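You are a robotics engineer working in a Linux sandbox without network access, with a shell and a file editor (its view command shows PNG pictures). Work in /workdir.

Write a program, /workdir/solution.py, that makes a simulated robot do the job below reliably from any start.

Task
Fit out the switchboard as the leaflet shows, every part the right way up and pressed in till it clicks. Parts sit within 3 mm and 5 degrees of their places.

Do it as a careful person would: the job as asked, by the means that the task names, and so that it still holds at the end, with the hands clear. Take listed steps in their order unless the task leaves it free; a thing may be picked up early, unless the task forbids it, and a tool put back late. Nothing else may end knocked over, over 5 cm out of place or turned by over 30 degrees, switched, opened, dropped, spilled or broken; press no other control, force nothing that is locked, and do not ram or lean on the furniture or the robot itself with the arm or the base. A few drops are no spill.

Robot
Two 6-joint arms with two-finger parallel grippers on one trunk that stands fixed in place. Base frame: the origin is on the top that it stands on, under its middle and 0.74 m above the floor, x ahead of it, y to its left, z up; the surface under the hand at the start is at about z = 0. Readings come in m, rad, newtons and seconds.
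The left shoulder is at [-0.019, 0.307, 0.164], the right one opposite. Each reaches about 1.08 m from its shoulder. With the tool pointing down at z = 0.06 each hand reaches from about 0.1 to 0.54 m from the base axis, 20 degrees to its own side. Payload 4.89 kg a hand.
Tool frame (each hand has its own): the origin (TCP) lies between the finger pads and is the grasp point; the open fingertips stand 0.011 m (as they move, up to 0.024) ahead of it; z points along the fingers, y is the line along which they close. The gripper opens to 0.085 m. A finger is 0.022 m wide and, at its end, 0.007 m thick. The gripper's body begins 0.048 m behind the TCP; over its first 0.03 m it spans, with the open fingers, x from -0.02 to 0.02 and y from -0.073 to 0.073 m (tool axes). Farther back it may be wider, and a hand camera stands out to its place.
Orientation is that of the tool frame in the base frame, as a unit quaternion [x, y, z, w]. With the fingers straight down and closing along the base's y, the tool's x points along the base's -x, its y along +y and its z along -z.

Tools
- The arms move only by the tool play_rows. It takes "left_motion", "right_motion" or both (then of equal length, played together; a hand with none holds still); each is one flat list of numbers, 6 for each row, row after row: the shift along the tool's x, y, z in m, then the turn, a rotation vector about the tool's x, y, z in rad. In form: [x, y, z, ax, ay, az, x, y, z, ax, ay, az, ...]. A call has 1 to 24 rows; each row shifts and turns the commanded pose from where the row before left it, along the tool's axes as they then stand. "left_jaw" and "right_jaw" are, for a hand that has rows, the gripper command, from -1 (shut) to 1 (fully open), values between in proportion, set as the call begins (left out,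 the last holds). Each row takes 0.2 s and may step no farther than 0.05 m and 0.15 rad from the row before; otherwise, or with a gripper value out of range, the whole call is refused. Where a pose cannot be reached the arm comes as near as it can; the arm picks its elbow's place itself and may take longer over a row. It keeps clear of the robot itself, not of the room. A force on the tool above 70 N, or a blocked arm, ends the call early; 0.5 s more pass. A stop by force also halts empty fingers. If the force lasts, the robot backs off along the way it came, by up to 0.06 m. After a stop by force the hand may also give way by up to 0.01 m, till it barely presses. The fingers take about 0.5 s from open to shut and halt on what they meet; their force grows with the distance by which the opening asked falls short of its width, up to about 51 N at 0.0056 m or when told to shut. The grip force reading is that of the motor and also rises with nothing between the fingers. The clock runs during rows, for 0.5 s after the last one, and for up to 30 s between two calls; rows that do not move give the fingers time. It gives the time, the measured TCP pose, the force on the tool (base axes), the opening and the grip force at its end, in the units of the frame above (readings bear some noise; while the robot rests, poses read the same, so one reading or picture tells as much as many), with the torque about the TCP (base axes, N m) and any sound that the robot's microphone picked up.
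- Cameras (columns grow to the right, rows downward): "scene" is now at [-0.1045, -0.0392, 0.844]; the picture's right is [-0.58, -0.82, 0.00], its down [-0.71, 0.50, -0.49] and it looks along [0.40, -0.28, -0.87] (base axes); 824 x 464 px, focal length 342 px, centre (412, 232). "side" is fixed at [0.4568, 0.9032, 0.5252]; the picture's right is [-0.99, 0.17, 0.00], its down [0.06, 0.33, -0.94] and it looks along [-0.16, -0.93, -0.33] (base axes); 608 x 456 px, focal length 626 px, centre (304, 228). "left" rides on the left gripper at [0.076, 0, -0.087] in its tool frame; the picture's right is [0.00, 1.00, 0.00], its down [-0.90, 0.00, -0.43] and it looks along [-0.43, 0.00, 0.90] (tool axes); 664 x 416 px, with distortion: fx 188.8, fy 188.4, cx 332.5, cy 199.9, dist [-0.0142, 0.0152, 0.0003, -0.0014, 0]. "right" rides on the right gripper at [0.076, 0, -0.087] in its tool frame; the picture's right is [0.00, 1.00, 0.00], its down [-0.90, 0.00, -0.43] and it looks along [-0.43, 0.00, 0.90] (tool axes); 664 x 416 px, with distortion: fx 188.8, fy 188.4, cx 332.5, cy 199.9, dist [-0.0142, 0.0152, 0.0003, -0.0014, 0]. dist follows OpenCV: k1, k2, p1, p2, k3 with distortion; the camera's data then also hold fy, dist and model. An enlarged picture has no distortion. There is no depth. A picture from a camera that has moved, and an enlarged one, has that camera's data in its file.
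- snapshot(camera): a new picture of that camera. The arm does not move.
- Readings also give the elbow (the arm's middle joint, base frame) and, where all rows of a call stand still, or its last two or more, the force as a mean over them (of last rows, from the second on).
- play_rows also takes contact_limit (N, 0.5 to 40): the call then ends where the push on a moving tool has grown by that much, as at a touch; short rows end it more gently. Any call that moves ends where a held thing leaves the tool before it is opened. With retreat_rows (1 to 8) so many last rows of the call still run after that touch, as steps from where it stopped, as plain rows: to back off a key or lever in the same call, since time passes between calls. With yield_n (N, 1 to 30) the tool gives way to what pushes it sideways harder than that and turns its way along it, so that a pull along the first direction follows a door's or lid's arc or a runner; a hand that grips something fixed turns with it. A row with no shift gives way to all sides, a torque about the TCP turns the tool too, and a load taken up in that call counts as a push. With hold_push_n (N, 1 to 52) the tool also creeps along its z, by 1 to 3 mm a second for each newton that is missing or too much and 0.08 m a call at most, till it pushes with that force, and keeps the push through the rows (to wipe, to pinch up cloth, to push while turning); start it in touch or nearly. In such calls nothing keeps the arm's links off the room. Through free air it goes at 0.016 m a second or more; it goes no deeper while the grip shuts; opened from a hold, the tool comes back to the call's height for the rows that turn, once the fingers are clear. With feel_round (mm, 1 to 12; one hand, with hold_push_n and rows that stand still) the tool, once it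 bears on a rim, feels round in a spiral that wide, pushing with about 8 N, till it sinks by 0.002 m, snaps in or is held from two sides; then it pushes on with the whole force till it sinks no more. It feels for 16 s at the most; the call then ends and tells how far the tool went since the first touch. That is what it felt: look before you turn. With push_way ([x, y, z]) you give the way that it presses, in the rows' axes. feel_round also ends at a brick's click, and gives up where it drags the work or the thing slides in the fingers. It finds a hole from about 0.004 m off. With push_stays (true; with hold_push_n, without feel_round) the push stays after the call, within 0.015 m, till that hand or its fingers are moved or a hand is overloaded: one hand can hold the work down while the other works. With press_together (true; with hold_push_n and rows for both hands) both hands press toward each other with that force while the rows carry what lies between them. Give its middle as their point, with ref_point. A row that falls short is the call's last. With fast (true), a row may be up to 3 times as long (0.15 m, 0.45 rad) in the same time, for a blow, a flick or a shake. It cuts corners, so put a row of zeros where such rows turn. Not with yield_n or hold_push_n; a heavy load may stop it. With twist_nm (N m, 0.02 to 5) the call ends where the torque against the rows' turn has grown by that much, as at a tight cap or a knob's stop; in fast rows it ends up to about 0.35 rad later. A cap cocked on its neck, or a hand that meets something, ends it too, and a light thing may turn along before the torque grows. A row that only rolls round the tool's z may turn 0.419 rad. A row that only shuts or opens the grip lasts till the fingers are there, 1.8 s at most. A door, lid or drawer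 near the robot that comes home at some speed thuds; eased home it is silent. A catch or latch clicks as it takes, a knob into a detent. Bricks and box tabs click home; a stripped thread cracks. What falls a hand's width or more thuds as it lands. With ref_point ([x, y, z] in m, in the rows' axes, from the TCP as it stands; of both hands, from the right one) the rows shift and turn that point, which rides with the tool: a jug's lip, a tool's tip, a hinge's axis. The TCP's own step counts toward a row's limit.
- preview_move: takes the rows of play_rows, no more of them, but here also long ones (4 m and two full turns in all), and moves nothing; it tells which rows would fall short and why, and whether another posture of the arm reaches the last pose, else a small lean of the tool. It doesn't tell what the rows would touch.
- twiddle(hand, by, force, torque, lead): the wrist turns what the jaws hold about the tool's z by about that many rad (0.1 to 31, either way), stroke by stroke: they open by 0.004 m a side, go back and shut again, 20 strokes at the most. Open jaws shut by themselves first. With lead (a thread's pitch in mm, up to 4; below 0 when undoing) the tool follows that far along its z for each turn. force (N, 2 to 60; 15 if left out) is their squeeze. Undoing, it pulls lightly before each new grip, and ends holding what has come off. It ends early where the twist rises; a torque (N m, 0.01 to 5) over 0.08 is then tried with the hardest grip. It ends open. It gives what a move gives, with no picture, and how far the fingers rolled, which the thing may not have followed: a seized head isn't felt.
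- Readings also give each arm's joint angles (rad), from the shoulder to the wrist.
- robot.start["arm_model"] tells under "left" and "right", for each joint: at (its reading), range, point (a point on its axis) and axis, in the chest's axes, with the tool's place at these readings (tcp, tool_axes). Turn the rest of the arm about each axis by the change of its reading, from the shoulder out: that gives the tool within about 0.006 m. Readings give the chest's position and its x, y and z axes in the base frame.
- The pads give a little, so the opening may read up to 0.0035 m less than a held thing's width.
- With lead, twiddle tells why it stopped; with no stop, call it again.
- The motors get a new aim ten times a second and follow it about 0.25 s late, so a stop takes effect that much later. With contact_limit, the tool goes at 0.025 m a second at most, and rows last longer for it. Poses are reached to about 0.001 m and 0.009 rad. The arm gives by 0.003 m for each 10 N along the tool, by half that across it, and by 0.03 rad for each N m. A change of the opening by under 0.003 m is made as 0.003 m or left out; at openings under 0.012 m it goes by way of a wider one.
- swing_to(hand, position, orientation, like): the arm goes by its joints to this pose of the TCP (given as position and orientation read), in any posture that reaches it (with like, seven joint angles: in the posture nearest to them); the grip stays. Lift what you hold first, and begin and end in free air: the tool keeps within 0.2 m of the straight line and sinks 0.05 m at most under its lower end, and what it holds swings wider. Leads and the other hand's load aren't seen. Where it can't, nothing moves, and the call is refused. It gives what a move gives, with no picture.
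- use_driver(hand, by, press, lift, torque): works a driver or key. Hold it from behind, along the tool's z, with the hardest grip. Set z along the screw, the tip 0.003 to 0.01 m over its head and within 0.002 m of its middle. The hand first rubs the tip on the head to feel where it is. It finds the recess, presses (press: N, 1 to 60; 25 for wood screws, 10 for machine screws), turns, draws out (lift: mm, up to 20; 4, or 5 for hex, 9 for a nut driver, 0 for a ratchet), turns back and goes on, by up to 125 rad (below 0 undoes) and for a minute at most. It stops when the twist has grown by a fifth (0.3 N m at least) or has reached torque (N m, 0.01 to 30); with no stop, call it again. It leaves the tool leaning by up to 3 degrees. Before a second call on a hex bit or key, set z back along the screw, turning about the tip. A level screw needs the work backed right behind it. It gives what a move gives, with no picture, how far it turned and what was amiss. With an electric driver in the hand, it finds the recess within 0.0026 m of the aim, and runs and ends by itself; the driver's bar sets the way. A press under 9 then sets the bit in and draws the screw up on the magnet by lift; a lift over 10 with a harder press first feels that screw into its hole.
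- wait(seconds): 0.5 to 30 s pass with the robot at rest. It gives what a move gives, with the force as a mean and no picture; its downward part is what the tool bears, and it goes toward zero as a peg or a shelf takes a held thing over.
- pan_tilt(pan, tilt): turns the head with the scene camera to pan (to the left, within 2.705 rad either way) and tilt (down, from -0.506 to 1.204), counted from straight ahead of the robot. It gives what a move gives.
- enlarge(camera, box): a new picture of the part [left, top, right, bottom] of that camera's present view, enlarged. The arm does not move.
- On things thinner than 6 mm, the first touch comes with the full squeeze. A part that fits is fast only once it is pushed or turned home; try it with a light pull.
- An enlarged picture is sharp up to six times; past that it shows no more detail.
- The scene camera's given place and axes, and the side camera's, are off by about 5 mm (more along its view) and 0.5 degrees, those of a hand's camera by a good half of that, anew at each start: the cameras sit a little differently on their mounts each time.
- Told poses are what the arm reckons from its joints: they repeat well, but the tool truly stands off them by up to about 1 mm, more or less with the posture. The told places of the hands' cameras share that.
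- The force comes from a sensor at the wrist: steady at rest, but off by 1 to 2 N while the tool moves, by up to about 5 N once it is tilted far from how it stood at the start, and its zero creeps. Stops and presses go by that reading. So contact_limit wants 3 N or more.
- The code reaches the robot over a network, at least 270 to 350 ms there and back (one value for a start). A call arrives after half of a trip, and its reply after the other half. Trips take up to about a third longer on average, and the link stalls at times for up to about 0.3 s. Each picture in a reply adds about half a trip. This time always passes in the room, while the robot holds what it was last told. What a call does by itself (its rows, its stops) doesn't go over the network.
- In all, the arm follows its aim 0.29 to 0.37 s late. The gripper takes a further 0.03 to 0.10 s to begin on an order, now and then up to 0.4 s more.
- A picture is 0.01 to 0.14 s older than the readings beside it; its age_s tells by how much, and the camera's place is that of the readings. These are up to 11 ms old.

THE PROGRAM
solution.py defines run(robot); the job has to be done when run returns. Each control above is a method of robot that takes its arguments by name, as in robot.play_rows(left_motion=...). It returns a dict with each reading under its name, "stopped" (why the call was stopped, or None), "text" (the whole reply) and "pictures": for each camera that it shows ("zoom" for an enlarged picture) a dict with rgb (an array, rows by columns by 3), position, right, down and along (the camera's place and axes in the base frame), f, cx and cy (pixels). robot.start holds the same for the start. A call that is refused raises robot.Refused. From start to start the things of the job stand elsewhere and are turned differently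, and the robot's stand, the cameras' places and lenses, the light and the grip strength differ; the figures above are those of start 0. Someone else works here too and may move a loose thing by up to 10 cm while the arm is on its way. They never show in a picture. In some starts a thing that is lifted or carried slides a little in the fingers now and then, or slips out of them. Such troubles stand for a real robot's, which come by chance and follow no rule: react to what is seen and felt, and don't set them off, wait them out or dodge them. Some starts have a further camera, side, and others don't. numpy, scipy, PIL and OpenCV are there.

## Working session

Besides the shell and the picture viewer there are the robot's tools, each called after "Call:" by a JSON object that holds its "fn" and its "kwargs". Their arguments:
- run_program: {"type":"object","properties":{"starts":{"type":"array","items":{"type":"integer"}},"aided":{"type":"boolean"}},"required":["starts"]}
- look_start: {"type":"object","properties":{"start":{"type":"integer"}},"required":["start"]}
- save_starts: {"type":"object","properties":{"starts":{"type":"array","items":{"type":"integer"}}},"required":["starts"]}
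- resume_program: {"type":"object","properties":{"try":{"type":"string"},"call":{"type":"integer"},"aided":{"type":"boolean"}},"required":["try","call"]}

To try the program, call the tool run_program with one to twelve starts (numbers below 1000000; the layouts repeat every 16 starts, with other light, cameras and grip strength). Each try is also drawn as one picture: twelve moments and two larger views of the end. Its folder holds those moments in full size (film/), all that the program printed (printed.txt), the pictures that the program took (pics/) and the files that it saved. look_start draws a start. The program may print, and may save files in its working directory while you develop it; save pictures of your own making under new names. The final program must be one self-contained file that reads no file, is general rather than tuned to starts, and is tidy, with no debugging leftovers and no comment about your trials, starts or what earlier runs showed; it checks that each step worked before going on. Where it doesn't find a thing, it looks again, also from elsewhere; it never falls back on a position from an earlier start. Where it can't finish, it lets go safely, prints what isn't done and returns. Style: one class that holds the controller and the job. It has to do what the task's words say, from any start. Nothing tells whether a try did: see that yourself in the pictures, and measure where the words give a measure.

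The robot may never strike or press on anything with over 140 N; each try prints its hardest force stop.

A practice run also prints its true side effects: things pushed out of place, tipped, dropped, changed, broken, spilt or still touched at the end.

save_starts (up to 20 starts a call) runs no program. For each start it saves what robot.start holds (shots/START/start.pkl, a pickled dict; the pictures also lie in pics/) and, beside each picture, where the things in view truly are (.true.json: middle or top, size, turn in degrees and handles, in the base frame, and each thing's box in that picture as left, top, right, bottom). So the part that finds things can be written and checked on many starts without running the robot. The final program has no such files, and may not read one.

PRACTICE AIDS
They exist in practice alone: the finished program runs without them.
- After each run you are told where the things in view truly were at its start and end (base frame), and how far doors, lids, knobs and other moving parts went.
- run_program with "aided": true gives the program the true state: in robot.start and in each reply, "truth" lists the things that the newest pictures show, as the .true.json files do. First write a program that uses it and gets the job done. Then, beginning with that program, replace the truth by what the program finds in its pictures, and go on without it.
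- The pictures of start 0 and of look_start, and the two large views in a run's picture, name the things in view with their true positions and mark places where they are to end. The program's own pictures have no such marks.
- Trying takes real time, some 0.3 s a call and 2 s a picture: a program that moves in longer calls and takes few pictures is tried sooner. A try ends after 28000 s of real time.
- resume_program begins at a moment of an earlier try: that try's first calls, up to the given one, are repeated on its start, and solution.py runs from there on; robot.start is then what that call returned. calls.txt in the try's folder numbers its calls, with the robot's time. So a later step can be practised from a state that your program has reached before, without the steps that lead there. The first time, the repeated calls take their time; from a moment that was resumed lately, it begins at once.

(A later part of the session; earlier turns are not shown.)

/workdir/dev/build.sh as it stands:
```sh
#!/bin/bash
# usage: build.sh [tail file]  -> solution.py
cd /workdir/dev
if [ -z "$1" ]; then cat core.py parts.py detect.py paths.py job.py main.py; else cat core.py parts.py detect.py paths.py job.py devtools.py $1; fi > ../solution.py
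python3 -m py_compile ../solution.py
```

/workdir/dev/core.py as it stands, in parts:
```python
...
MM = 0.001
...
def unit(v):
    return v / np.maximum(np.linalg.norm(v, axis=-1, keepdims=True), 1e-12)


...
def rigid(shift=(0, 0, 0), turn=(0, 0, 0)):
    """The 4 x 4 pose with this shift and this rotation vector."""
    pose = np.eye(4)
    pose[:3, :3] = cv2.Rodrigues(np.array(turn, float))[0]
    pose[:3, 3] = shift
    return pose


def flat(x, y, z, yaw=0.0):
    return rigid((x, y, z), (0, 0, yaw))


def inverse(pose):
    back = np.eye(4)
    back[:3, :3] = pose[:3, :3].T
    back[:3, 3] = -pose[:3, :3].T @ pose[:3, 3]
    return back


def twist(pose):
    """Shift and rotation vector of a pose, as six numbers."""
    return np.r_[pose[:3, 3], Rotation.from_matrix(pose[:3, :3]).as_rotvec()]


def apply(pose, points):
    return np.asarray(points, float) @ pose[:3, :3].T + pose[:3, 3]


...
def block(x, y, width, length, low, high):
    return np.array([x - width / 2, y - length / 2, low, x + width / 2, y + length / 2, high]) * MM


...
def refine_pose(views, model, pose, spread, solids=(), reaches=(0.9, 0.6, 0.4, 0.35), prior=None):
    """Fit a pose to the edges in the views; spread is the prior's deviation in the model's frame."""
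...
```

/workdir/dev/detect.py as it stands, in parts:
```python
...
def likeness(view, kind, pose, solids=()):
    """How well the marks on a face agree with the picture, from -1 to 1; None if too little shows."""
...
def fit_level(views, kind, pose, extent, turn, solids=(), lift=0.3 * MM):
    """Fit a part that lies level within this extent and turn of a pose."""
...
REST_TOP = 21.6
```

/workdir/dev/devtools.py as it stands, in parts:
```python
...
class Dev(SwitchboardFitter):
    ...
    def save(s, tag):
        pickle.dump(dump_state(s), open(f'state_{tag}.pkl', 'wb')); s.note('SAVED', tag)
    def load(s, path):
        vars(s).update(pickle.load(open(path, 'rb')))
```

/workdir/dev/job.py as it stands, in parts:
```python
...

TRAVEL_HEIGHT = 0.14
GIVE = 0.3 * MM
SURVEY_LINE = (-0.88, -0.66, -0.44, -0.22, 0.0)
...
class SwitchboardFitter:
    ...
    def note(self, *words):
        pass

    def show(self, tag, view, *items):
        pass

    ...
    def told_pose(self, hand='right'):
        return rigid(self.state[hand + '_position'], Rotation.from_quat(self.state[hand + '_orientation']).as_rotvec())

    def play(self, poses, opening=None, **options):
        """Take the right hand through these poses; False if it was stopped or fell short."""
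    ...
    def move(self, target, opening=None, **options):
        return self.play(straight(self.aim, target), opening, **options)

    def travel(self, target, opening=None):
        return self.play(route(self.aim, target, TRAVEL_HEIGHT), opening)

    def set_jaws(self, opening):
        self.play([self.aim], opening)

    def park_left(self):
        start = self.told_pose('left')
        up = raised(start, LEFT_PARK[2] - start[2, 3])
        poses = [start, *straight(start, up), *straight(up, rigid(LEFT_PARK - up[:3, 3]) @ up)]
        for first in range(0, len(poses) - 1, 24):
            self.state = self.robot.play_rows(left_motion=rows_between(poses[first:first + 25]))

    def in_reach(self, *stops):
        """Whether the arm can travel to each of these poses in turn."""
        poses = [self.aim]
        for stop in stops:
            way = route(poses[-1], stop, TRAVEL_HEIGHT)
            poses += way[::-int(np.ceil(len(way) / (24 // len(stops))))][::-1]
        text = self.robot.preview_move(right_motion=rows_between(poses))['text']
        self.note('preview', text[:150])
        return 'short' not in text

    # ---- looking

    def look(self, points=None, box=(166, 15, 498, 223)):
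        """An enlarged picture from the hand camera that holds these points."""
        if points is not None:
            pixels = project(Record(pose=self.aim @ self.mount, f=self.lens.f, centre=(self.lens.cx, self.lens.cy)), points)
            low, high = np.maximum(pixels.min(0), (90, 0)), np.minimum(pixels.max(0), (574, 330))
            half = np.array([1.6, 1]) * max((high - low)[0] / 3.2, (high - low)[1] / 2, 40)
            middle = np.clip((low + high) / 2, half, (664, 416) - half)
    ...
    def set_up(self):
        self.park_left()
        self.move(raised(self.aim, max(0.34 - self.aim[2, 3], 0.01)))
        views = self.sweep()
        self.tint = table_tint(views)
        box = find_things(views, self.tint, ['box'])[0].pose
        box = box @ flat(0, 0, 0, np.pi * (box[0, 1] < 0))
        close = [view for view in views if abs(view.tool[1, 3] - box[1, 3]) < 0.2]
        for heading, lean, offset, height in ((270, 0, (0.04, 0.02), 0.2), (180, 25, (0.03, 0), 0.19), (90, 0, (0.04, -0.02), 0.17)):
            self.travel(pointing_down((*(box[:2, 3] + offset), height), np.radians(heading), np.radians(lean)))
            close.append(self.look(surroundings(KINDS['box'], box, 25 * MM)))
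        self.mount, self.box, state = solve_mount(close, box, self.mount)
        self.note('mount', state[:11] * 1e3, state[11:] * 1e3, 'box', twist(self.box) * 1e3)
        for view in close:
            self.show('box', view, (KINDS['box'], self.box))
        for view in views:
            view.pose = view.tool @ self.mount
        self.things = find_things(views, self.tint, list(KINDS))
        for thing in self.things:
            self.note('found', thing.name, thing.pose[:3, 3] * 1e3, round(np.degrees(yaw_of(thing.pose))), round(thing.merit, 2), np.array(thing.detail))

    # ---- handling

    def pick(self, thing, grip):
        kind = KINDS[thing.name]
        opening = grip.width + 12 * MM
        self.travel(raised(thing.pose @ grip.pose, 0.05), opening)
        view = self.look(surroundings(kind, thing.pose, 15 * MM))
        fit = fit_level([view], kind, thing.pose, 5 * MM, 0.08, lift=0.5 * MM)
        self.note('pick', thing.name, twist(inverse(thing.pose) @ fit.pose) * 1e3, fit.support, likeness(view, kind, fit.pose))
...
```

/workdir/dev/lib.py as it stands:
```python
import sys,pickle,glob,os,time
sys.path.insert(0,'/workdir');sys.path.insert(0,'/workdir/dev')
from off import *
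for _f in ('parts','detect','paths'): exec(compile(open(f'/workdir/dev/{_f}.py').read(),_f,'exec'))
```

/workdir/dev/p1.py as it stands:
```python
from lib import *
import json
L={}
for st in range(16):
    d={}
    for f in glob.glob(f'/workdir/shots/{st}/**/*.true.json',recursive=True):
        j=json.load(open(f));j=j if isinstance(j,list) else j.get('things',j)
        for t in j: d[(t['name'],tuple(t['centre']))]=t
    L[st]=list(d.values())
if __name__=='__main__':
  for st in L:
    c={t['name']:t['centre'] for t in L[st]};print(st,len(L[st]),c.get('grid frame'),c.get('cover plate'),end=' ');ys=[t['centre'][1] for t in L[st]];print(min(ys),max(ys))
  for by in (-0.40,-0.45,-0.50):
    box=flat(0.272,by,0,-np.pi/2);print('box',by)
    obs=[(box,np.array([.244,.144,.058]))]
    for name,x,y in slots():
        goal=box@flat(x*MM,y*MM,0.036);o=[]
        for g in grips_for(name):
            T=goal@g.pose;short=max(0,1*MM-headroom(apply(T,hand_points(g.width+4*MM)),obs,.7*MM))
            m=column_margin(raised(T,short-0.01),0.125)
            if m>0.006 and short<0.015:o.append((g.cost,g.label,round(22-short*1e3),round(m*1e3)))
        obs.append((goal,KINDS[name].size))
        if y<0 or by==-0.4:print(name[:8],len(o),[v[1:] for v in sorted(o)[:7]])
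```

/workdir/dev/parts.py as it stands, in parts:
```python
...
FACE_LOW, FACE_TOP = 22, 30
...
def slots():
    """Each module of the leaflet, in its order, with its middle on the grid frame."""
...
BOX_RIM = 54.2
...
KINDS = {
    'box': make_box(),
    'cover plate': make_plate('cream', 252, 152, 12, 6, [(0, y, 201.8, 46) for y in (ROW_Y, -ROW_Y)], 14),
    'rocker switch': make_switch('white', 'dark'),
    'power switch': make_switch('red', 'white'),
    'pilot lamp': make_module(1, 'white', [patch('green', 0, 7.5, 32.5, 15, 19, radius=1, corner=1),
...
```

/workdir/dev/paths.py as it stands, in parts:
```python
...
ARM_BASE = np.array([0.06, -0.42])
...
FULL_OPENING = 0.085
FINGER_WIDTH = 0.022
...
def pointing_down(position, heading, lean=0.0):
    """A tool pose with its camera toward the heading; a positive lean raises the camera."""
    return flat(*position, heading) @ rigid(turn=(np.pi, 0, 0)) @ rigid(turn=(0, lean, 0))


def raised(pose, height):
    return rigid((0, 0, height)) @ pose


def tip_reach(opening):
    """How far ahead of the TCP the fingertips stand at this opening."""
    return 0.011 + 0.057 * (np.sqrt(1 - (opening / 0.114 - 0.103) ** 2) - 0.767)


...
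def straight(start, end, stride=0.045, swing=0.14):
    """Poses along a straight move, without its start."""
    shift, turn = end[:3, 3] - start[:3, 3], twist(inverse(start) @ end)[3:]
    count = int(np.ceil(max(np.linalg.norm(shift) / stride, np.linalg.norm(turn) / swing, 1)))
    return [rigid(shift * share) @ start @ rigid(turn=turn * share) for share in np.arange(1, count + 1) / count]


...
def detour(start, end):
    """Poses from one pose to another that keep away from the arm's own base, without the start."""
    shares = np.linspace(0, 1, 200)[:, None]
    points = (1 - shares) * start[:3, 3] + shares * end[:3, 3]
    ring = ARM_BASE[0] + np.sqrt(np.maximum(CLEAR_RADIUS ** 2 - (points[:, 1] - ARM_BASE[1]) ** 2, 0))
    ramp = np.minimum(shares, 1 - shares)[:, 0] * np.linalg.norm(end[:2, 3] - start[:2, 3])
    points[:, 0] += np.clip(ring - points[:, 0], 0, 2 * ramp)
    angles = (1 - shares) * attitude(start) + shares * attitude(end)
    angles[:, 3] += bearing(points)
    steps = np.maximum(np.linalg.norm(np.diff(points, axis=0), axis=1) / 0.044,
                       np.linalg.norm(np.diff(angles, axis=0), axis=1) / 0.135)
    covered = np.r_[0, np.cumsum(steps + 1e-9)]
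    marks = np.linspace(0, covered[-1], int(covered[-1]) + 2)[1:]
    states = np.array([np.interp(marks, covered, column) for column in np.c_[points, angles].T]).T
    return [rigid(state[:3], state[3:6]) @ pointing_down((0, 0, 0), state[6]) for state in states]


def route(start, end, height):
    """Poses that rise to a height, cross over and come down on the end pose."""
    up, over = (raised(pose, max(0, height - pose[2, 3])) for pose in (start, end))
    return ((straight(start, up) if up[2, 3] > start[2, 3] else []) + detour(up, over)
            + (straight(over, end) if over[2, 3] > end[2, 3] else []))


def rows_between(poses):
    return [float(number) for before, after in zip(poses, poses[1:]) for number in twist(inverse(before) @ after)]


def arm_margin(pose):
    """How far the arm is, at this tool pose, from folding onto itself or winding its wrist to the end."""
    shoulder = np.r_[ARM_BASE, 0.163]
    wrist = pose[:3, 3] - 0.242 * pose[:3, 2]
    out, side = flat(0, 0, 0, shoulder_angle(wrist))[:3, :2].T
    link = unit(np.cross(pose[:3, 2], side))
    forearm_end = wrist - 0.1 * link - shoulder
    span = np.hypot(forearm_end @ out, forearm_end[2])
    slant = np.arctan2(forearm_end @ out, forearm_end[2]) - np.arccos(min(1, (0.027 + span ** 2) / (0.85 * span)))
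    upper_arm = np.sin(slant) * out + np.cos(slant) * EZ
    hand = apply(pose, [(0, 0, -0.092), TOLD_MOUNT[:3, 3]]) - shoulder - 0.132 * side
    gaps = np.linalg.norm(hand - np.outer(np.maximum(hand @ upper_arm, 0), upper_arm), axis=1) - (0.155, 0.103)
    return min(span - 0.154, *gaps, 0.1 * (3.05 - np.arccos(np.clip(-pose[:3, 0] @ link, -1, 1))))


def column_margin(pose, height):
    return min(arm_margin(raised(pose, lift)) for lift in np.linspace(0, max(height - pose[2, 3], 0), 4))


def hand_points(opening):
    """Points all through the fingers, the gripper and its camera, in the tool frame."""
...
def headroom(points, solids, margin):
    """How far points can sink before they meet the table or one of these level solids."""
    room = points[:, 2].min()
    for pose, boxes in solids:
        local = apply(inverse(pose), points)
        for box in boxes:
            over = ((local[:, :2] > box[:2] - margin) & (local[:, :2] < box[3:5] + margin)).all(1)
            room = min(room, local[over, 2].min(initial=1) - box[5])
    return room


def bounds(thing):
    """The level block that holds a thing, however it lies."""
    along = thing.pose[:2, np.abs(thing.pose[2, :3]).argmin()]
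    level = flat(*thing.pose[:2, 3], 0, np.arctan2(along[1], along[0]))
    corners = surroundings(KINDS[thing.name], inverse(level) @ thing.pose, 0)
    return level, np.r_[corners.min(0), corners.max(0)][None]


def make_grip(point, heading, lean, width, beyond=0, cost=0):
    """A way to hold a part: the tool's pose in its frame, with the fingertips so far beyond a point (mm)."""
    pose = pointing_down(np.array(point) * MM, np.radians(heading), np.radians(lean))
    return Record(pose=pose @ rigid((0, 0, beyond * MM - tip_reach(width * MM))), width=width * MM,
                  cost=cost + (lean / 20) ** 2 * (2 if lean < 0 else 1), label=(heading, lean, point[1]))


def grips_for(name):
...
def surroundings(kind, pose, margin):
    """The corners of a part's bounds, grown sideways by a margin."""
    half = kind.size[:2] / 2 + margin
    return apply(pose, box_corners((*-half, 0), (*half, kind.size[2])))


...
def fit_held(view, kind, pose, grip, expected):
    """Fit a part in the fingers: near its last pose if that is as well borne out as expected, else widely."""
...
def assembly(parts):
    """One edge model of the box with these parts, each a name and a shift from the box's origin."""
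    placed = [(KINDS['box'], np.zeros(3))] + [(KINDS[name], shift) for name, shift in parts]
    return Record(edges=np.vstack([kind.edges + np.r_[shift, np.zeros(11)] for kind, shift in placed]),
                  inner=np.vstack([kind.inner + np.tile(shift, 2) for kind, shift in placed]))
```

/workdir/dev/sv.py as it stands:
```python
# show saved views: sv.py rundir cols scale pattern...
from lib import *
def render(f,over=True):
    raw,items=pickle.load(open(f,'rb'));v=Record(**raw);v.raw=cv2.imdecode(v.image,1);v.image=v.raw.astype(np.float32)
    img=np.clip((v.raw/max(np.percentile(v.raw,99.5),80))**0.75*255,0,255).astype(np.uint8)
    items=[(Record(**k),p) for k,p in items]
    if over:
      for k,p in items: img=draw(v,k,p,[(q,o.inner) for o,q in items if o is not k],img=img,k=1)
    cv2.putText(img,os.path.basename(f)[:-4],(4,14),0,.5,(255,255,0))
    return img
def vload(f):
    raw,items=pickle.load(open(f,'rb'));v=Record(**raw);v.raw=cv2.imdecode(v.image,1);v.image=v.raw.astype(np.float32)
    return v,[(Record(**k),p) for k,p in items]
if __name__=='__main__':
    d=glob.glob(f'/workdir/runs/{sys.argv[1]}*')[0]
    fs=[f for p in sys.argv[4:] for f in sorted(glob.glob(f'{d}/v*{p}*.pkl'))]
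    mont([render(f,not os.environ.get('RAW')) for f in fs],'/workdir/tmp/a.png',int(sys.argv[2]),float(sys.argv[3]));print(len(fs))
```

```bash
cd /workdir/dev
python3 - <<'EOF'
s=open('job.py').read()
a=s.index('    def travel(self');b=s.index('    def set_jaws')
s=s[:a]+'''    def travel(self, target, opening=None):
        return self.play(route(self.aim, target, self.travel_height(target)), opening)

    def travel_height(self, target):
        """The height at which the hand, and what it holds, clears everything on the table."""
        points = hand_points(FULL_OPENING / 2)
        if self.held:
            points = np.vstack([points, surroundings(self.held.kind, self.held.pose, 0)])
        hang = -min((points @ pose[2, :3]).min() for pose in (self.aim, target))
        tops = [0.07] + [shift[2] + KINDS[name].size[2] for name, shift in self.fitted]
        return max(tops) + hang + 0.012

'''+s[b:]
a=s.index('    def in_reach');b=s.index('    # ---- looking')
s=s[:a]+'''    def in_reach(self, target):
        way = route(self.aim, target, self.travel_height(target))
        way = way[::-int(np.ceil(len(way) / 24))][::-1]
        text = self.robot.preview_move(right_motion=rows_between([self.aim, *way]))['text']
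        self.note('preview', text[:150])
        return 'short' not in text

'''+s[b:]
a=s.index('    # ---- handling')
s=s[:a]+'''    # ---- planning

    def obstacles(self, without=None):
        return ([(self.box, FIXTURES)] + [(self.box @ rigid(shift), KINDS[name].inner) for name, shift in self.fitted]
                + [bounds(thing) for thing in self.things if thing is not without])

    def shortfall(self, tool, opening, margin, without=None):
        """How far above this pose the hand has to stay to keep clear of everything."""
        return max(0, margin - headroom(apply(tool, hand_points(opening)), self.obstacles(without), margin))

    def grip_options(self, things, goal):
        """Ways to take one of the things that also serve to fit it, the best first."""
        options = []
        for grip in grips_for(things[0].name):
            place = goal @ grip.pose
            if arm_margin(place) < -0.02:
                continue
            gap = self.shortfall(place, grip.width + 4 * MM, 0.7 * MM)
            place = raised(place, gap)
            for thing in things:
                grasp = thing.pose @ grip.pose
                margin = min(column_margin(grasp, 0.125), column_margin(place, 0.125))
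                if gap < 0.0145 and margin > 0 and not self.shortfall(grasp, grip.width + 9 * MM, 2 * MM, thing):
                    options.append(Record(thing=thing, grip=grip, gap=gap, poses=(grasp, place),
                                          cost=grip.cost + gap / 0.005 + max(0, 0.018 - margin) / 0.003))
        return sorted(options, key=lambda option: option.cost)

    def first_in_reach(self, options):
        for option in options[:8]:
            if all(self.in_reach(rigid(4 * MM * unit(np.r_[ARM_BASE - pose[:2, 3], 0])) @ pose) for pose in option.poses):
                return option

    # ---- handling

    def pick(self, thing, grip):
        kind = KINDS[thing.name]
        self.travel(raised(thing.pose @ grip.pose, 0.05), grip.width + 9 * MM)
        view = self.look(surroundings(kind, thing.pose, 20 * MM))
        fit = fit_level([view], kind, thing.pose, 5 * MM, 0.08, lift=0.5 * MM)
        self.note('pick', thing.name, twist(inverse(thing.pose) @ fit.pose) * 1e3, fit.support, likeness(view, kind, fit.pose))
        self.show('pick', view, (kind, fit.pose))
        grasp = fit.pose @ grip.pose
        self.move(raised(grasp, 0.018))
        self.move(grasp, contact_limit=8)
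        self.set_jaws(0)
        self.held = Record(name=thing.name, kind=kind, pose=inverse(grip.pose), grip=grip, support=0.8)
        self.things.remove(thing)
        self.shift((0, 0, 0.05))
        view = self.look(surroundings(kind, self.aim @ self.held.pose, 15 * MM))
        self.show('held', view, (kind, self.refit_held(view).pose))

    def refit_held(self, view):
        held = self.held
        fit = fit_held(view, held.kind, view.tool @ held.pose, held.grip, held.support - 0.08)
        held.pose, held.support = inverse(view.tool) @ fit.pose, fit.support
        self.note('held', twist(held.grip.pose @ held.pose) * 1e3, round(fit.support, 2), round(fit.count), likeness(view, held.kind, fit.pose))
        return fit

    def anchor(self, view, solids=()):
        """Shift a view, and the hand's reckoned place, so that the switchboard lies where it is known to."""
        board = assembly(self.fitted)
        fit = refine_pose([view], board, self.box, [1 * MM] * 3 + [1e-4] * 3, solids, (1.5, 1.1, 0.8, 0.6, 0.4))
        back = rigid(self.box[:3, 3] - fit.pose[:3, 3])
        self.note('anchor', back[:3, 3] * 1e3, round(fit.support, 2), round(fit.count))
        view.pose, view.tool = back @ view.pose, back @ view.tool
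        view.solids = [(back @ pose, boxes) for pose, boxes in view.solids]
        self.aim = back @ self.aim

    def sight_held(self, goal):
        """Where the held part is, by a picture that shows it together with the switchboard."""
        held = self.held
        view = self.look(np.vstack([surroundings(held.kind, pose, 25 * MM) for pose in (goal, self.aim @ held.pose)]))
        self.refit_held(view)
        self.anchor(view, [(view.tool @ held.pose, held.kind.inner)])
        self.show('align', view, (held.kind, view.tool @ held.pose), (assembly(self.fitted), self.box))
        self.note('at', twist(inverse(goal) @ view.tool @ held.pose) * 1e3)
        return view.tool @ held.pose

    def align(self, goal, hover, tolerance):
        """Hang the held part at a hover pose, turned as its goal; gives its pose there."""
        for _ in range(4):
            pose = self.sight_held(goal)
            if (np.abs(twist(inverse(goal) @ pose)[3:]) < tolerance).all():
                break
            tool = hover @ inverse(self.held.pose)
            self.play([tool @ rigid(turn=(0, 0, 0.03)), *straight(tool @ rigid(turn=(0, 0, 0.03)), tool)])
        return pose

    def insert(self, goal, gap):
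        hover = raised(goal, 0.037)
        self.travel(hover @ inverse(self.held.pose))
        pose = self.align(goal, hover, (0.02, 0.02, 0.012))
        way = goal[:3, 3] - pose[:3, 3]
        self.shift(way * (1, 1, 0))
        self.shift((0, 0, way[2] + gap), 2 * MM, contact_limit=6)
        self.note('inserted', (self.aim @ self.held.pose)[2, 3] - goal[2, 3])
        self.set_jaws(self.held.grip.width + 4 * MM)
        self.held = None
        self.shift((0, 0, 0.025))

    def press(self, goal, kind):
        opening = 16 * MM if kind.size[2] > 0.035 else 0
        grip = make_grip((0, -FINGER_WIDTH / MM / 2, FACE_TOP + 3), 270, 16, opening / MM)
        touch = goal @ grip.pose
        self.travel(raised(touch, 0.014), opening)
        view = self.look(surroundings(kind, goal, 30 * MM)); self.anchor(view)
        fit = refine_pose([view], kind, goal, [2e-3] * 3 + [.03] * 3, reaches=(2, 1.5, 1, .7, .5)); self.show('loose', view, (kind, fit.pose))
        self.note('loose', twist(inverse(goal) @ fit.pose) * 1e3, fit.support)
        self.move(raised(touch, 0.006))
        for _ in range(6):
            self.shift((0, 0, -0.00399), MM)
            self.note('z', (self.told_pose()[2, 3] - touch[2, 3]) * 1e3)
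            if 'snap' in self.state['text'] or 'click' in self.state['text'] or self.state['stopped']:
                break
        self.move(raised(touch, 0.025))
'''
s=s.replace("TRAVEL_HEIGHT = 0.14\n","""FIXTURES = np.array([block(0, 0, 244, 144, 0, BOX_RIM), block(0, 114, 168, 40, 0, REST_TOP),
                     block(0, 300, 400, 200, 0, 300), block(700, 0, 200, 2000, 0, 1000)])
""")
open('job.py','w').write(s)
s=open('paths.py').read()
s=s.replace('''    placed = [(KINDS['box'], np.zeros(3))] + [(KINDS[name], shift) for name, shift in parts]''','''    placed = [(KINDS[name], shift) for name, shift in parts] or [(KINDS['box'], np.zeros(3))]''')
open('paths.py','w').write(s)
EOF
cat > e7.py <<'EOF'
def run(robot):
    s = Dev(robot); s.load('/workdir/runs/015_start2/state_frame.pkl')
    for i, (name, x, y) in enumerate(list(slots())[:3]):
        shift = np.array([x, y, 36]) * MM; goal = s.box @ rigid(shift)
        o = s.first_in_reach(s.grip_options([t for t in s.things if t.name == name], goal))
        s.note('==', name, o.grip.label, o.gap * 1e3, o.cost)
        s.pick(o.thing, o.grip)
        s.insert(goal, o.gap)
        s.press(goal, KINDS[name])
        s.fitted.append((name, shift)); s.save(f'm{i}')
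EOF
./build.sh e7.py
```

```text
(no output)
```

Call:
{"fn": "resume_program", "kwargs": {"try": "015_start2", "call": 69}}

```text
start 2: the program crashed; ended at 111 s after 0 calls; force stops 0; side effects: none; picture: runs/017_start2/film.png
truly, at the start (base frame, m): grid frame middle [0.359, -0.117, 0.007], turned -82.0 degrees; pilot lamp module middle [0.089, -0.541, 0.016], turned -80.0 degrees; rocker switch module middle [0.2, -0.177, 0.017], turned -95.0 degrees; rocker switch module middle [0.15, -0.672, 0.017], turned -97.0 degrees; rocker switch module middle [0.225, -0.137, 0.017], turned -87.0 degrees; bell push module middle [0.142, -0.089, 0.017], turned -127.0 degrees; fan regulator module middle [0.165, 0.07, 0.02], turned -115.0 degrees; dimmer module middle [0.296, 0.058, 0.02], turned -104.0 degrees; power switch module middle [0.162, -0.745, 0.017], turned -63.0 degrees; socket module middle [0.172, -0.898, 0.015], turned -66.0 degrees; rocker switch module middle [0.212, -0.608, 0.017], turned -53.0 degrees; rocker switch module middle [0.208, -0.055, 0.017], turned -58.0 degrees; charging port module middle [0.137, -0.23, 0.015], turned -66.0 degrees; power switch module middle [0.214, -0.686, 0.017], turned -85.0 degrees; socket module middle [0.295, -0.876, 0.015], turned -105.0 degrees; cover plate middle [0.37, -0.667, 0.006], turned -82.0 degrees
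truly, at the end (base frame, m): grid frame middle [0.273, -0.4, 0.051], turned -90.0 degrees; pilot lamp module middle [0.089, -0.541, 0.016], turned -80.0 degrees; rocker switch module middle [0.2, -0.177, 0.017], turned -95.0 degrees; rocker switch module middle [0.15, -0.672, 0.017], turned -97.0 degrees; rocker switch module middle [0.225, -0.137, 0.017], turned -87.0 degrees; bell push module middle [0.142, -0.089, 0.017], turned -127.0 degrees; fan regulator module middle [0.165, 0.07, 0.02], turned -115.0 degrees; dimmer module middle [0.296, 0.058, 0.02], turned -104.0 degrees; power switch module middle [0.162, -0.745, 0.017], turned -63.0 degrees; socket module middle [0.172, -0.898, 0.015], turned -66.0 degrees; rocker switch module middle [0.212, -0.608, 0.017], turned -53.0 degrees; rocker switch module middle [0.208, -0.055, 0.017], turned -58.0 degrees; charging port module middle [0.137, -0.23, 0.015], turned -66.0 degrees; power switch module middle [0.214, -0.686, 0.017], turned -85.0 degrees; socket module middle [0.295, -0.876, 0.015], turned -105.0 degrees; cover plate middle [0.37, -0.667, 0.006], turned -82.0 degrees
Traceback (most recent call last):
  File "solution.py", line 1119, in run
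    s.note('==', name, o.grip.label, o.gap * 1e3, o.cost)
                       ^^^^^^
AttributeError: 'NoneType' object has no attribute 'grip'
```

```bash
cd /workdir; cat runs/017*/log.txt | cut -c1-200 | head -64; python3 dev/sv.py 017 3 0.62 _
```

```text
Traceback (most recent call last):
  File "/workdir/dev/sv.py", line 17, in <module>
    mont([render(f,not os.environ.get('RAW')) for f in fs],'/workdir/tmp/a.png',int(sys.argv[2]),float(sys.argv[3]));print(len(fs))
    ~~~~^^^^^^^^^^^^^^^^^^^^^^^^^^^^^^^^^^^^^^^^^^^^^^^^^^^^^^^^^^^^^^^^^^^^^^^^^^^^^^^^^^^^^^^^^^^^^^^^^^^^^^^^^^^^
  File "/workdir/mont.py", line 6, in mont
    w=max(i.width for i in ims);h=max(i.height for i in ims)
ValueError: max() iterable argument is empty
```

```bash
cd /workdir/dev; cat > lib2.py <<'EOF'
from lib import *
exec(compile(open('/workdir/dev/job.py').read(),'job','exec'))
def offline(path):
    s=SwitchboardFitter.__new__(SwitchboardFitter);vars(s).update(pickle.load(open(glob.glob('/workdir/runs/'+path)[0],'rb')));return s
EOF
cat > q1.py <<'EOF'
from lib2 import *
s=offline('015*/state_frame.pkl')
for t in s.things: print(t.name,t.pose[:3,3]*1e3,round(t.merit,2),end='; ')
name,x,y=next(slots());goal=s.box@flat(x*MM,y*MM,.036);t=[t for t in s.things if t.name==name][0]
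print()
for g in grips_for(name):
    if g.label[1]>=24 and g.label[0]==180 or g.label[:2]==(0,0):
        T=t.pose@g.pose;P=goal@g.pose
        print(g.label,np.array([column_margin(T,.125),column_margin(P,.125),s.shortfall(T,g.width+9*MM,2*MM,t),s.shortfall(P,g.width+4*MM,.7*MM)])*1e3)
EOF
python3 q1.py
```

```text
grey socket [ 295.04 -874.61    0.04] 0.76; rocker switch [206.55 -55.31   0.03] 0.74; cover plate [ 370.26 -665.42    0.29] 0.73; white socket [ 173.08 -897.28    0.05] 0.72; power switch [ 162.89 -744.35   -0.01] 0.71; pilot lamp [  89.4  -540.37    0.01] 0.71; bell push [141.77 -89.84  -0.01] 0.7; power switch [ 214.05 -685.08   -0.02] 0.68; rocker switch [ 150.14 -671.47    0.02] 0.67; rocker switch [ 223.56 -136.75   -0.  ] 0.66; charging port [ 136.86 -229.97   -0.01] 0.65; rocker switch [ 212.09 -607.75   -0.03] 0.61; rocker switch [ 198.37 -176.93   -0.02] 0.59; box [ 272.53 -399.46    0.12] 0.59; phone adaptor [ 386.38 -357.18   21.59] 0.52; dimmer [294.38  58.52  -0.07] 0.51; fan regulator [163.68  70.24  -0.02] 0.48; blue knob [370.53  53.26   0.01] 0.47; orange knob [ 363.09 -841.95   -0.  ] 0.39; night light [ 382.6  -443.48   21.6 ] 0.32; 
(0, 0, 0) [-149.31   47.29    2.      4.25]
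(180, 24, 0) [-13.95  22.18   2.     8.09]
(180, 32, 0) [ 5.43 10.52  2.    8.96]
(180, 40, 0) [21.21  2.04  2.    9.6 ]
(180, 48, 0) [34.74 -3.43  2.    9.99]
```

```bash
cd /workdir/dev; sed -i 's/min(initial=1) - box/min(initial=np.inf) - box/' paths.py
sed -i "s/self.things = find_things(views, self.tint, list(KINDS))/self.things = [thing for thing in find_things(views, self.tint, list(KINDS)) if thing.name != 'box']/" job.py
sed -i "s#state_frame.pkl')#state_frame.pkl'); s.things = [t for t in s.things if t.name != 'box']#" e7.py; ./build.sh e7.py; python3 q1.py | tail -5
```

```text
(0, 0, 0) [-149.31   47.29    0.      4.25]
(180, 24, 0) [-13.95  22.18   0.     8.09]
(180, 32, 0) [ 5.43 10.52  0.    8.96]
(180, 40, 0) [21.21  2.04  0.    9.6 ]
(180, 48, 0) [34.74 -3.43  0.    9.99]
```

Call:
{"fn": "resume_program", "kwargs": {"try": "015_start2", "call": 69}}

```text
start 2: the program crashed; ended at 112 s after 3 calls; force stops 0; side effects: none; picture: runs/018_start2/film.png
truly, at the start (base frame, m): grid frame middle [0.359, -0.117, 0.007], turned -82.0 degrees; pilot lamp module middle [0.089, -0.541, 0.016], turned -80.0 degrees; rocker switch module middle [0.2, -0.177, 0.017], turned -95.0 degrees; rocker switch module middle [0.15, -0.672, 0.017], turned -97.0 degrees; rocker switch module middle [0.225, -0.137, 0.017], turned -87.0 degrees; bell push module middle [0.142, -0.089, 0.017], turned -127.0 degrees; fan regulator module middle [0.165, 0.07, 0.02], turned -115.0 degrees; dimmer module middle [0.296, 0.058, 0.02], turned -104.0 degrees; power switch module middle [0.162, -0.745, 0.017], turned -63.0 degrees; socket module middle [0.172, -0.898, 0.015], turned -66.0 degrees; rocker switch module middle [0.212, -0.608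, 0.017], turned -53.0 degrees; rocker switch module middle [0.208, -0.055, 0.017], turned -58.0 degrees; charging port module middle [0.137, -0.23, 0.015], turned -66.0 degrees; power switch module middle [0.214, -0.686, 0.017], turned -85.0 degrees; socket module middle [0.295, -0.876, 0.015], turned -105.0 degrees; cover plate middle [0.37, -0.667, 0.006], turned -82.0 degrees
truly, at the end (base frame, m): grid frame middle [0.273, -0.4, 0.051], turned -90.0 degrees; pilot lamp module middle [0.089, -0.541, 0.016], turned -80.0 degrees; rocker switch module middle [0.2, -0.177, 0.017], turned -95.0 degrees; rocker switch module middle [0.15, -0.672, 0.017], turned -97.0 degrees; rocker switch module middle [0.225, -0.137, 0.017], turned -87.0 degrees; bell push module middle [0.142, -0.089, 0.017], turned -127.0 degrees; fan regulator module middle [0.165, 0.07, 0.02], turned -115.0 degrees; dimmer module middle [0.296, 0.058, 0.02], turned -104.0 degrees; power switch module middle [0.162, -0.745, 0.017], turned -63.0 degrees; socket module middle [0.172, -0.898, 0.015], turned -66.0 degrees; rocker switch module middle [0.212, -0.608, 0.017], turned -53.0 degrees; rocker switch module middle [0.208, -0.055, 0.017], turned -58.0 degrees; charging port module middle [0.137, -0.23, 0.015], turned -66.0 degrees; power switch module middle [0.214, -0.686, 0.017], turned -85.0 degrees; socket module middle [0.295, -0.876, 0.015], turned -105.0 degrees; cover plate middle [0.37, -0.667, 0.006], turned -82.0 degrees
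Traceback (most recent call last):
  File "solution.py", line 1119, in run
    s.note('==', name, o.grip.label, o.gap * 1e3, o.cost)
                       ^^^^^^
AttributeError: 'NoneType' object has no attribute 'grip'
```

```bash
cd /workdir; cat runs/018*/log.txt | cut -c1-200 | head -64; python3 dev/sv.py 018 3 0.62 _
```

```text
[70 110] preview right hand would fall short: row 8, 9, 10 (row 8: the arm would meet the robot's body; short by 0.004 m and 0.017 rad; another posture of the arm reac
[71 110] preview every row is in reach
[72 110] preview right hand would fall short: row 13, 14 (row 13: the arm would meet the robot's body; short by 0.004 m and 0.035 rad; no clear posture reaches the lasTraceback (most recent call last):
  File "/workdir/dev/sv.py", line 17, in <module>
    mont([render(f,not os.environ.get('RAW')) for f in fs],'/workdir/tmp/a.png',int(sys.argv[2]),float(sys.argv[3]));print(len(fs))
    ~~~~^^^^^^^^^^^^^^^^^^^^^^^^^^^^^^^^^^^^^^^^^^^^^^^^^^^^^^^^^^^^^^^^^^^^^^^^^^^^^^^^^^^^^^^^^^^^^^^^^^^^^^^^^^^^
  File "/workdir/mont.py", line 6, in mont
    w=max(i.width for i in ims);h=max(i.height for i in ims)
ValueError: max() iterable argument is empty
```

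```bash
cd /workdir/dev; python3 - <<'EOF'
s=open('paths.py').read()
s=s.replace('''    return [rigid(state[:3], state[3:6]) @ pointing_down((0, 0, 0), state[6]) for state in states]
''','''    poses = [rigid(state[:3], state[3:6]) @ pointing_down((0, 0, 0), state[6]) for state in states]
    for index in range(len(poses) - 1):
        for _ in range(10):
            if arm_margin(poses[index]) < 0.015:
                poses[index] = outward(poses[index], 5 * MM)
    return [pose for before, after in zip([start] + poses, poses) for pose in straight(before, after, 0.049, 0.149)]
''')
s=s.replace('''def tip_reach(''','''def outward(pose, distance):
    """The pose shifted away from the arm's base."""
    return rigid(distance * unit(np.r_[pose[:2, 3] - ARM_BASE, 0])) @ pose


def tip_reach(''')
s=s.replace("0.1 * (3.05 - np.arccos","0.2 * (3.05 - np.arccos")
open('paths.py','w').write(s)
s=open('job.py').read()
s=s.replace("self.in_reach(rigid(4 * MM * unit(np.r_[ARM_BASE - pose[:2, 3], 0])) @ pose)","self.in_reach(outward(pose, -4 * MM))")
s=s.replace('''    def first_in_reach''','''    def staging_options(self, things):
        """Ways to take one of the things and stand it on a free spot within easy reach, the best first."""
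        takes = []
        for grip in grips_for(things[0].name):
            for thing in things:
                grasp = thing.pose @ grip.pose
                margin = column_margin(grasp, 0.125)
                if margin > 0 and not self.shortfall(grasp, grip.width + 9 * MM, 2 * MM, thing):
                    takes.append((grip.cost + max(0, 0.018 - margin) / 0.003, thing, grip))
        spots = [self.box @ flat(x, y, 0) for x in (-0.3, -0.25, -0.2, 0.2, 0.25, 0.3) for y in (0.03, 0.07, 0.11)]
        spots = [spot for spot in spots if headroom(spot[None, :3, 3], self.obstacles(), 0.05) > -MM]
        options = []
        for cost, thing, grip in sorted(takes, key=lambda take: take[0])[:8]:
            for spot in sorted(spots, key=lambda spot: np.linalg.norm(spot[:2, 3] - thing.pose[:2, 3])):
                place = spot @ grip.pose
                if column_margin(place, 0.125) > 0.015 and not self.shortfall(place, grip.width + 9 * MM, 2 * MM):
                    options.append(Record(thing=thing, grip=grip, spot=spot, poses=(thing.pose @ grip.pose, place), cost=cost))
                    break
        return options

    def first_in_reach''')
s=s.replace('''    def refit_held''','''    def set_down(self, spot):
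        held = self.held
        self.travel(raised(spot, 0.008) @ inverse(held.pose))
        self.shift((0, 0, -0.009), 2 * MM, contact_limit=4)
        self.set_jaws(held.grip.width + 9 * MM)
        self.things.append(Record(name=held.name, pose=spot))
        self.held = None

    def refit_held''')
open('job.py','w').write(s)
EOF
cat > e7.py <<'EOF'
def run(robot):
    s = Dev(robot); s.load('/workdir/runs/015_start2/state_frame.pkl'); s.things = [t for t in s.things if t.name != 'box']
    for i, (name, x, y) in enumerate(list(slots())[:3]):
        shift = np.array([x, y, 36]) * MM; goal = s.box @ rigid(shift)
        for _ in range(2):
            things = [t for t in s.things if t.name == name]
            o = s.first_in_reach(s.grip_options(things, goal))
            if o: break
            o = s.first_in_reach(s.staging_options(things))
            s.note('== stage', name, o.grip.label, o.cost)
            s.pick(o.thing, o.grip); s.set_down(o.spot)
        s.note('==', name, o.grip.label, o.gap * 1e3, o.cost)
        s.pick(o.thing, o.grip)
        s.insert(goal, o.gap)
        s.press(goal, KINDS[name])
        s.fitted.append((name, shift)); s.save(f'm{i}')
EOF
./build.sh e7.py; cat > q1.py <<'EOF'
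from lib2 import *
s=offline('015*/state_frame.pkl');s.things = [t for t in s.things if t.name != 'box']
t0=time.time();o=s.staging_options([t for t in s.things if t.name=='pilot lamp']);print(time.time()-t0,[(v.grip.label,round(v.cost,1),v.spot[:2,3]) for v in o])
w=route(s.aim,o[0].poses[0],s.travel_height(o[0].poses[0]));print(len(w),[round(arm_margin(p)*1e3) for p in w],np.abs(np.array(rows_between([s.aim]+w)).reshape(-1,6)).max(0))
EOF
python3 q1.py
```

```text
0.08974051475524902 [((180, 40, 0), 4.0, array([ 0.34, -0.15])), ((180, 48, 0), 5.8, array([ 0.34, -0.15])), ((180, 32, 0), np.float64(6.8), array([ 0.34, -0.2 ]))]
15 [55, 71, 74, 81, 78, 50, 29, 18, 18, 17, 18, 17, 22, 22, 30] [0.04 0.03 0.03 0.1  0.04 0.13]
```

Call:
{"fn": "resume_program", "kwargs": {"try": "015_start2", "call": 69}}

```text
start 2: the program crashed; ended at 198 s after 54 calls; force stops 0; side effects: sb switch is still touched; picture: runs/019_start2/film.png
truly, at the start (base frame, m): grid frame middle [0.359, -0.117, 0.007], turned -82.0 degrees; pilot lamp module middle [0.089, -0.541, 0.016], turned -80.0 degrees; rocker switch module middle [0.2, -0.177, 0.017], turned -95.0 degrees; rocker switch module middle [0.15, -0.672, 0.017], turned -97.0 degrees; rocker switch module middle [0.225, -0.137, 0.017], turned -87.0 degrees; bell push module middle [0.142, -0.089, 0.017], turned -127.0 degrees; fan regulator module middle [0.165, 0.07, 0.02], turned -115.0 degrees; dimmer module middle [0.296, 0.058, 0.02], turned -104.0 degrees; power switch module middle [0.162, -0.745, 0.017], turned -63.0 degrees; socket module middle [0.172, -0.898, 0.015], turned -66.0 degrees; rocker switch module middle [0.212, -0.608, 0.017], turned -53.0 degrees; rocker switch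 module middle [0.208, -0.055, 0.017], turned -58.0 degrees; charging port module middle [0.137, -0.23, 0.015], turned -66.0 degrees; power switch module middle [0.214, -0.686, 0.017], turned -85.0 degrees; socket module middle [0.295, -0.876, 0.015], turned -105.0 degrees; cover plate middle [0.37, -0.667, 0.006], turned -82.0 degrees
truly, at the end (base frame, m): grid frame middle [0.273, -0.4, 0.051], turned -90.0 degrees; pilot lamp module middle [0.303, -0.311, 0.052], turned -90.0 degrees; rocker switch module middle [0.2, -0.177, 0.017], turned -95.0 degrees; rocker switch module middle [0.15, -0.672, 0.017], turned -97.0 degrees; rocker switch module middle [0.224, -0.137, 0.017], turned -87.0 degrees; bell push module middle [0.142, -0.089, 0.017], turned -127.0 degrees; fan regulator module middle [0.165, 0.07, 0.02], turned -115.0 degrees; dimmer module middle [0.296, 0.058, 0.02], turned -104.0 degrees; power switch module middle [0.162, -0.745, 0.017], turned -63.0 degrees; socket module middle [0.172, -0.898, 0.015], turned -66.0 degrees; rocker switch module middle [0.212, -0.608, 0.017], turned -53.0 degrees; rocker switch module middle [0.303, -0.333, 0.053], turned -90.0 degrees; charging port module middle [0.137, -0.23, 0.015], turned -66.0 degrees; power switch module middle [0.214, -0.686, 0.017], turned -85.0 degrees; socket module middle [0.295, -0.876, 0.015], turned -105.0 degrees; cover plate middle [0.37, -0.667, 0.006], turned -82.0 degrees
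Traceback (most recent call last):
  File "solution.py", line 1164, in run
    s.pick(o.thing, o.grip)
    ~~~~~~^^^^^^^^^^^^^^^^^
  File "solution.py", line 1046, in pick
    self.things.remove(thing)
    ~~~~~~~~~~~~~~~~~~^^^^^^^
ValueError: The truth value of an array with more than one element is ambiguous. Use a.any() or a.all()
```

```bash
cd /workdir; cat runs/019*/log.txt | sed 's/miss \[[^]]*\]//' | cut -c1-170 | head -84; python3 dev/sv.py 019 4 0.5 _
```

```text
[70 110] preview every row is in reach
[71 110] preview every row is in reach
[71 110] == pilot lamp (180, 32, 0) 8.96 8.54
[72 115] play 14 {'right_jaw': 0.2705882352941176}  F [-0.5, 0.8, 0.6] open 0.054 
[73 115] pick pilot lamp [ 0.37 -0.12  0.02 -0.   -0.    0.79] 1.0 0.64
[74 117] play 1 {}  F [0.4, 0.6, -0.4] open 0.054 
[75 118] play 1 {'contact_limit': 8}  F [-0.4, 0.2, 0.3] open 0.054 
[76 120] play 1 {'right_jaw': -1.0}  F [0.4, 0.7, 0.6] open 0.0448 
[77 122] play 2 {}  F [-0.7, -0.5, -0.2] open 0.0448 
[78 122] held [-0.21 -0.05 -0.33  1.24 -0.26 -3.52] 0.99 64 0.65
[79 126] play 14 {}  F [-0.4, 0.4, -0.3] open 0.0448 
[80 126] held [-0.23 -0.06 -0.25  1.67  0.66 -2.81] 0.94 64 0.82
[80 126] anchor [-0.35  0.33 -0.15] 0.93 88
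[80 126] at [-1.33 -0.84 36.08 -3.43  3.23  3.04]
[81 128] play 1 {}  F [0.2, 0.1, -0.4] open 0.0448 
[82 132] play 14 {'contact_limit': 6}  F [-0.4, 0.5, -0.2] open 0.0448 
[82 132] inserted 0.008936231157471546
[83 133] play 1 {'right_jaw': 0.15294117647058814}  F [-0.5, 0.3, 0.0] open 0.0496 
[84 134] play 1 {}  F [-0.7, -0.7, -0.4] open 0.0496 
[85 138] play 14 {'right_jaw': -1.0}  F [0.0, 0.4, 0.2] open 0.0 
[86 138] anchor [0.07 0.33 0.21] 0.84 176
[86 138] loose [ 0.18  0.72  1.32 19.09  2.18 -4.43] 1.0
[87 140] play 1 {}  F [0.3, -0.5, -0.2] open 0.0 
[88 141] play 4 {}  F [-1.3, 0.0, 5.5] open 0.0 
[88 141] z 3.26
[89 143] play 4 {}  F [-2.4, 0.4, 18.8] open 0.0 
[89 143] z 2.76
[90 145] play 4 {}  F [-4.2, 0.6, 28.3] open 0.0 
[90 145] z 2.46
[91 147] play 4 {}  F [-12.6, 1.2, 42.5] open 0.0 heard: snap
[91 147] z 1.46
[92 148] play 1 {}  F [-0.2, 0.3, -0.3] open 0.0 
[92 148] SAVED m0
[93 148] preview every row is in reach
[94 148] preview every row is in reach
[94 148] == rocker switch (0, 0, 0) 4.25 0.85
[95 154] play 17 {'right_jaw': 0.2705882352941176}  F [0.9, 0.1, -0.2] open 0.054 
[96 154] pick rocker switch [-0.13  0.22  0.02  0.    0.   -1.24] 0.94 0.8
[97 156] play 1 {}  F [-0.7, 0.5, 0.6] open 0.054 
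[98 158] play 1 {'contact_limit': 8}  F [-0.1, 1.2, 0.2] open 0.054 
[99 160] play 1 {'right_jaw': -1.0}  F [-0.5, -0.2, -0.1] open 0.0448 
[100 161] play 2 {}  F [0.1, 0.3, -0.8] open 0.0448 
[101 161] held [ 0.09  0.03 -0.44 -0.    0.15 -2.16] 0.89 143 0.66
[102 164] play 9 {}  F [-0.8, 0.3, -0.6] open 0.0448 
[103 164] held [  1.14   0.15  -5.     3.19 -35.3    1.12] 0.79 143 0.92
[103 164] anchor [-0.09  0.54  0.12] 0.92 189
[103 164] at [  0.     0.36  32.19  -0.16 -33.69   6.33]
[104 166] play 2 {}  F [0.5, 0.7, -0.5] open 0.0448 
[105 166] held [  1.12   0.14  -5.06   3.57 -34.67   1.69] 0.8 143 0.91
[105 166] anchor [0.09 0.39 0.08] 0.89 179
[105 166] at [-0.08  0.17 37.31 -2.48  6.43  2.48]
[106 168] play 1 {}  F [0.3, 0.9, -0.6] open 0.0448 
[107 172] play 17 {'contact_limit': 6}  F [0.5, -0.2, 0.4] open 0.0448 
[107 172] inserted 0.004227765255169921
[108 174] play 1 {'right_jaw': 0.15294117647058814}  F [0.1, -0.8, 0.5] open 0.0488 
[109 176] play 1 {}  F [0.3, 0.3, -0.6] open 0.0488 
[110 179] play 13 {'right_jaw': -1.0}  F [0.3, -0.6, 0.5] open 0.0 
[111 179] anchor [0.08 0.45 0.29] 0.85 229
[111 179] loose [-0.15  0.73  0.8  18.57 -1.05 -6.97] 0.94
[112 181] play 1 {}  F [0.0, -0.6, 0.8] open 0.0 
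[113 183] play 4 {}  F [-0.5, -0.3, 6.5] open 0.0 
[113 183] z 2.66
[114 184] play 4 {}  F [-4.3, -0.1, 16.5] open 0.0 
[114 184] z 2.16
[115 186] play 4 {}  F [-8.5, 0.0, 26.7] open 0.0 heard: snap
[115 186] z 1.06
[116 187] play 1 {}  F [0.7, -0.3, -0.3] open 0.0 
[116 187] SAVED m1
[117 187] preview every row is in reach
[118 187] preview every row is in reach
[118 187] == rocker switch (0, 0, 0) 4.25 0.85
[119 193] play 14 {'right_jaw': 0.2705882352941176}  F [-0.1, -0.2, -0.4] open 0.0543 
[120 193] pick rocker switch [-0.08  0.06 -0.17  0.    0.   -0.21] 0.93 0.76
[121 194] play 1 {}  F [0.4, 0.9, 0.0] open 0.0543 
[122 196] play 1 {'contact_limit': 8}  F [-0.1, 0.3, 0.1] open 0.0543 
[123 198] play 1 {'right_jaw': -1.0}  F [-0.2, -0.4, -0.1] open 0.0448 
10
```

View /workdir/tmp/a.png

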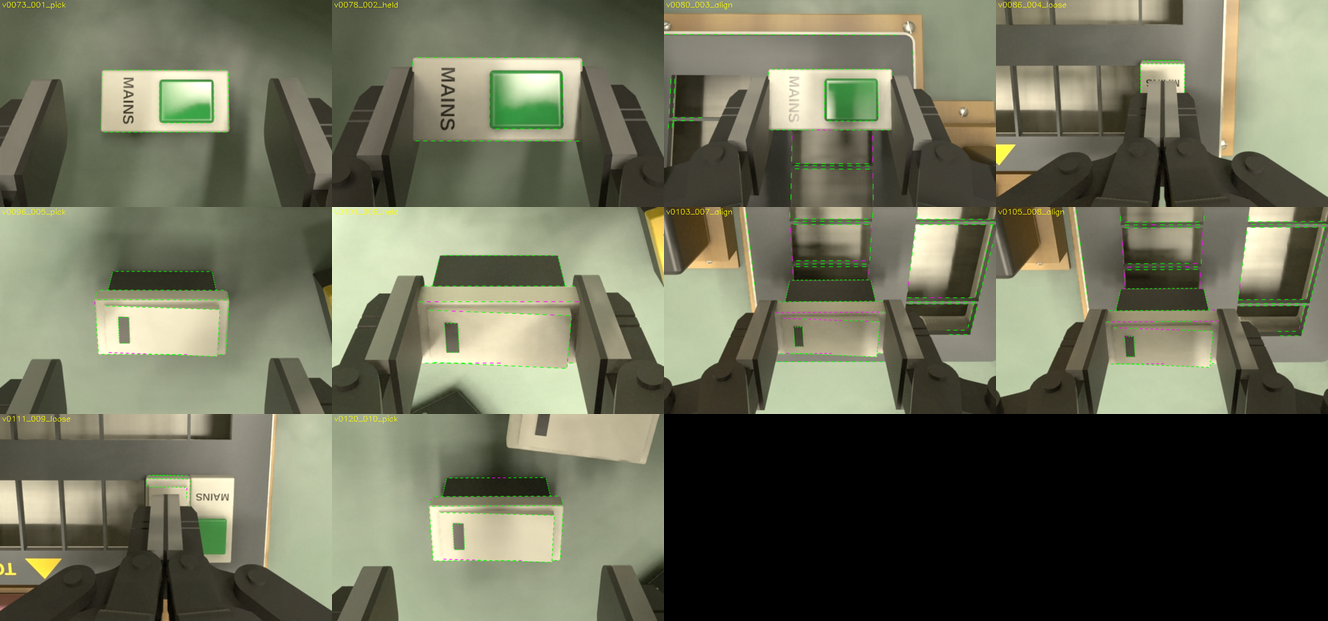

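```bash
cd /workdir/dev
python3 - <<'EOF'
s=open('job.py').read()
s=s.replace("self.things.remove(thing)","self.things = [other for other in self.things if other is not thing]")
a=s.index("        view = self.look(surroundings(kind, goal, 30 * MM)); self.anchor(view)");b=s.index("        self.move(raised(touch, 0.006))")
blk=s[a:b];s=s[:a]+s[b:]
s=s.replace('''        self.held = None
        self.shift((0, 0, 0.025))
''','''        kind, self.held = self.held.kind, None
        self.shift((0, 0, 0.025))
'''+blk)
s=s.replace("self.travel(raised(touch, 0.014), opening)","self.travel(raised(touch, 0.006), opening)").replace("        self.move(raised(touch, 0.006))\n","")
open('job.py','w').write(s)
s=open('e7.py').read()
s=s.replace("015_start2/state_frame","019_start2/state_m1").replace("enumerate(list(slots())[:3])","list(enumerate(slots()))[2:]")
open('e7.py','w').write(s)
EOF
./build.sh e7.py
```

```text
(no output)
```

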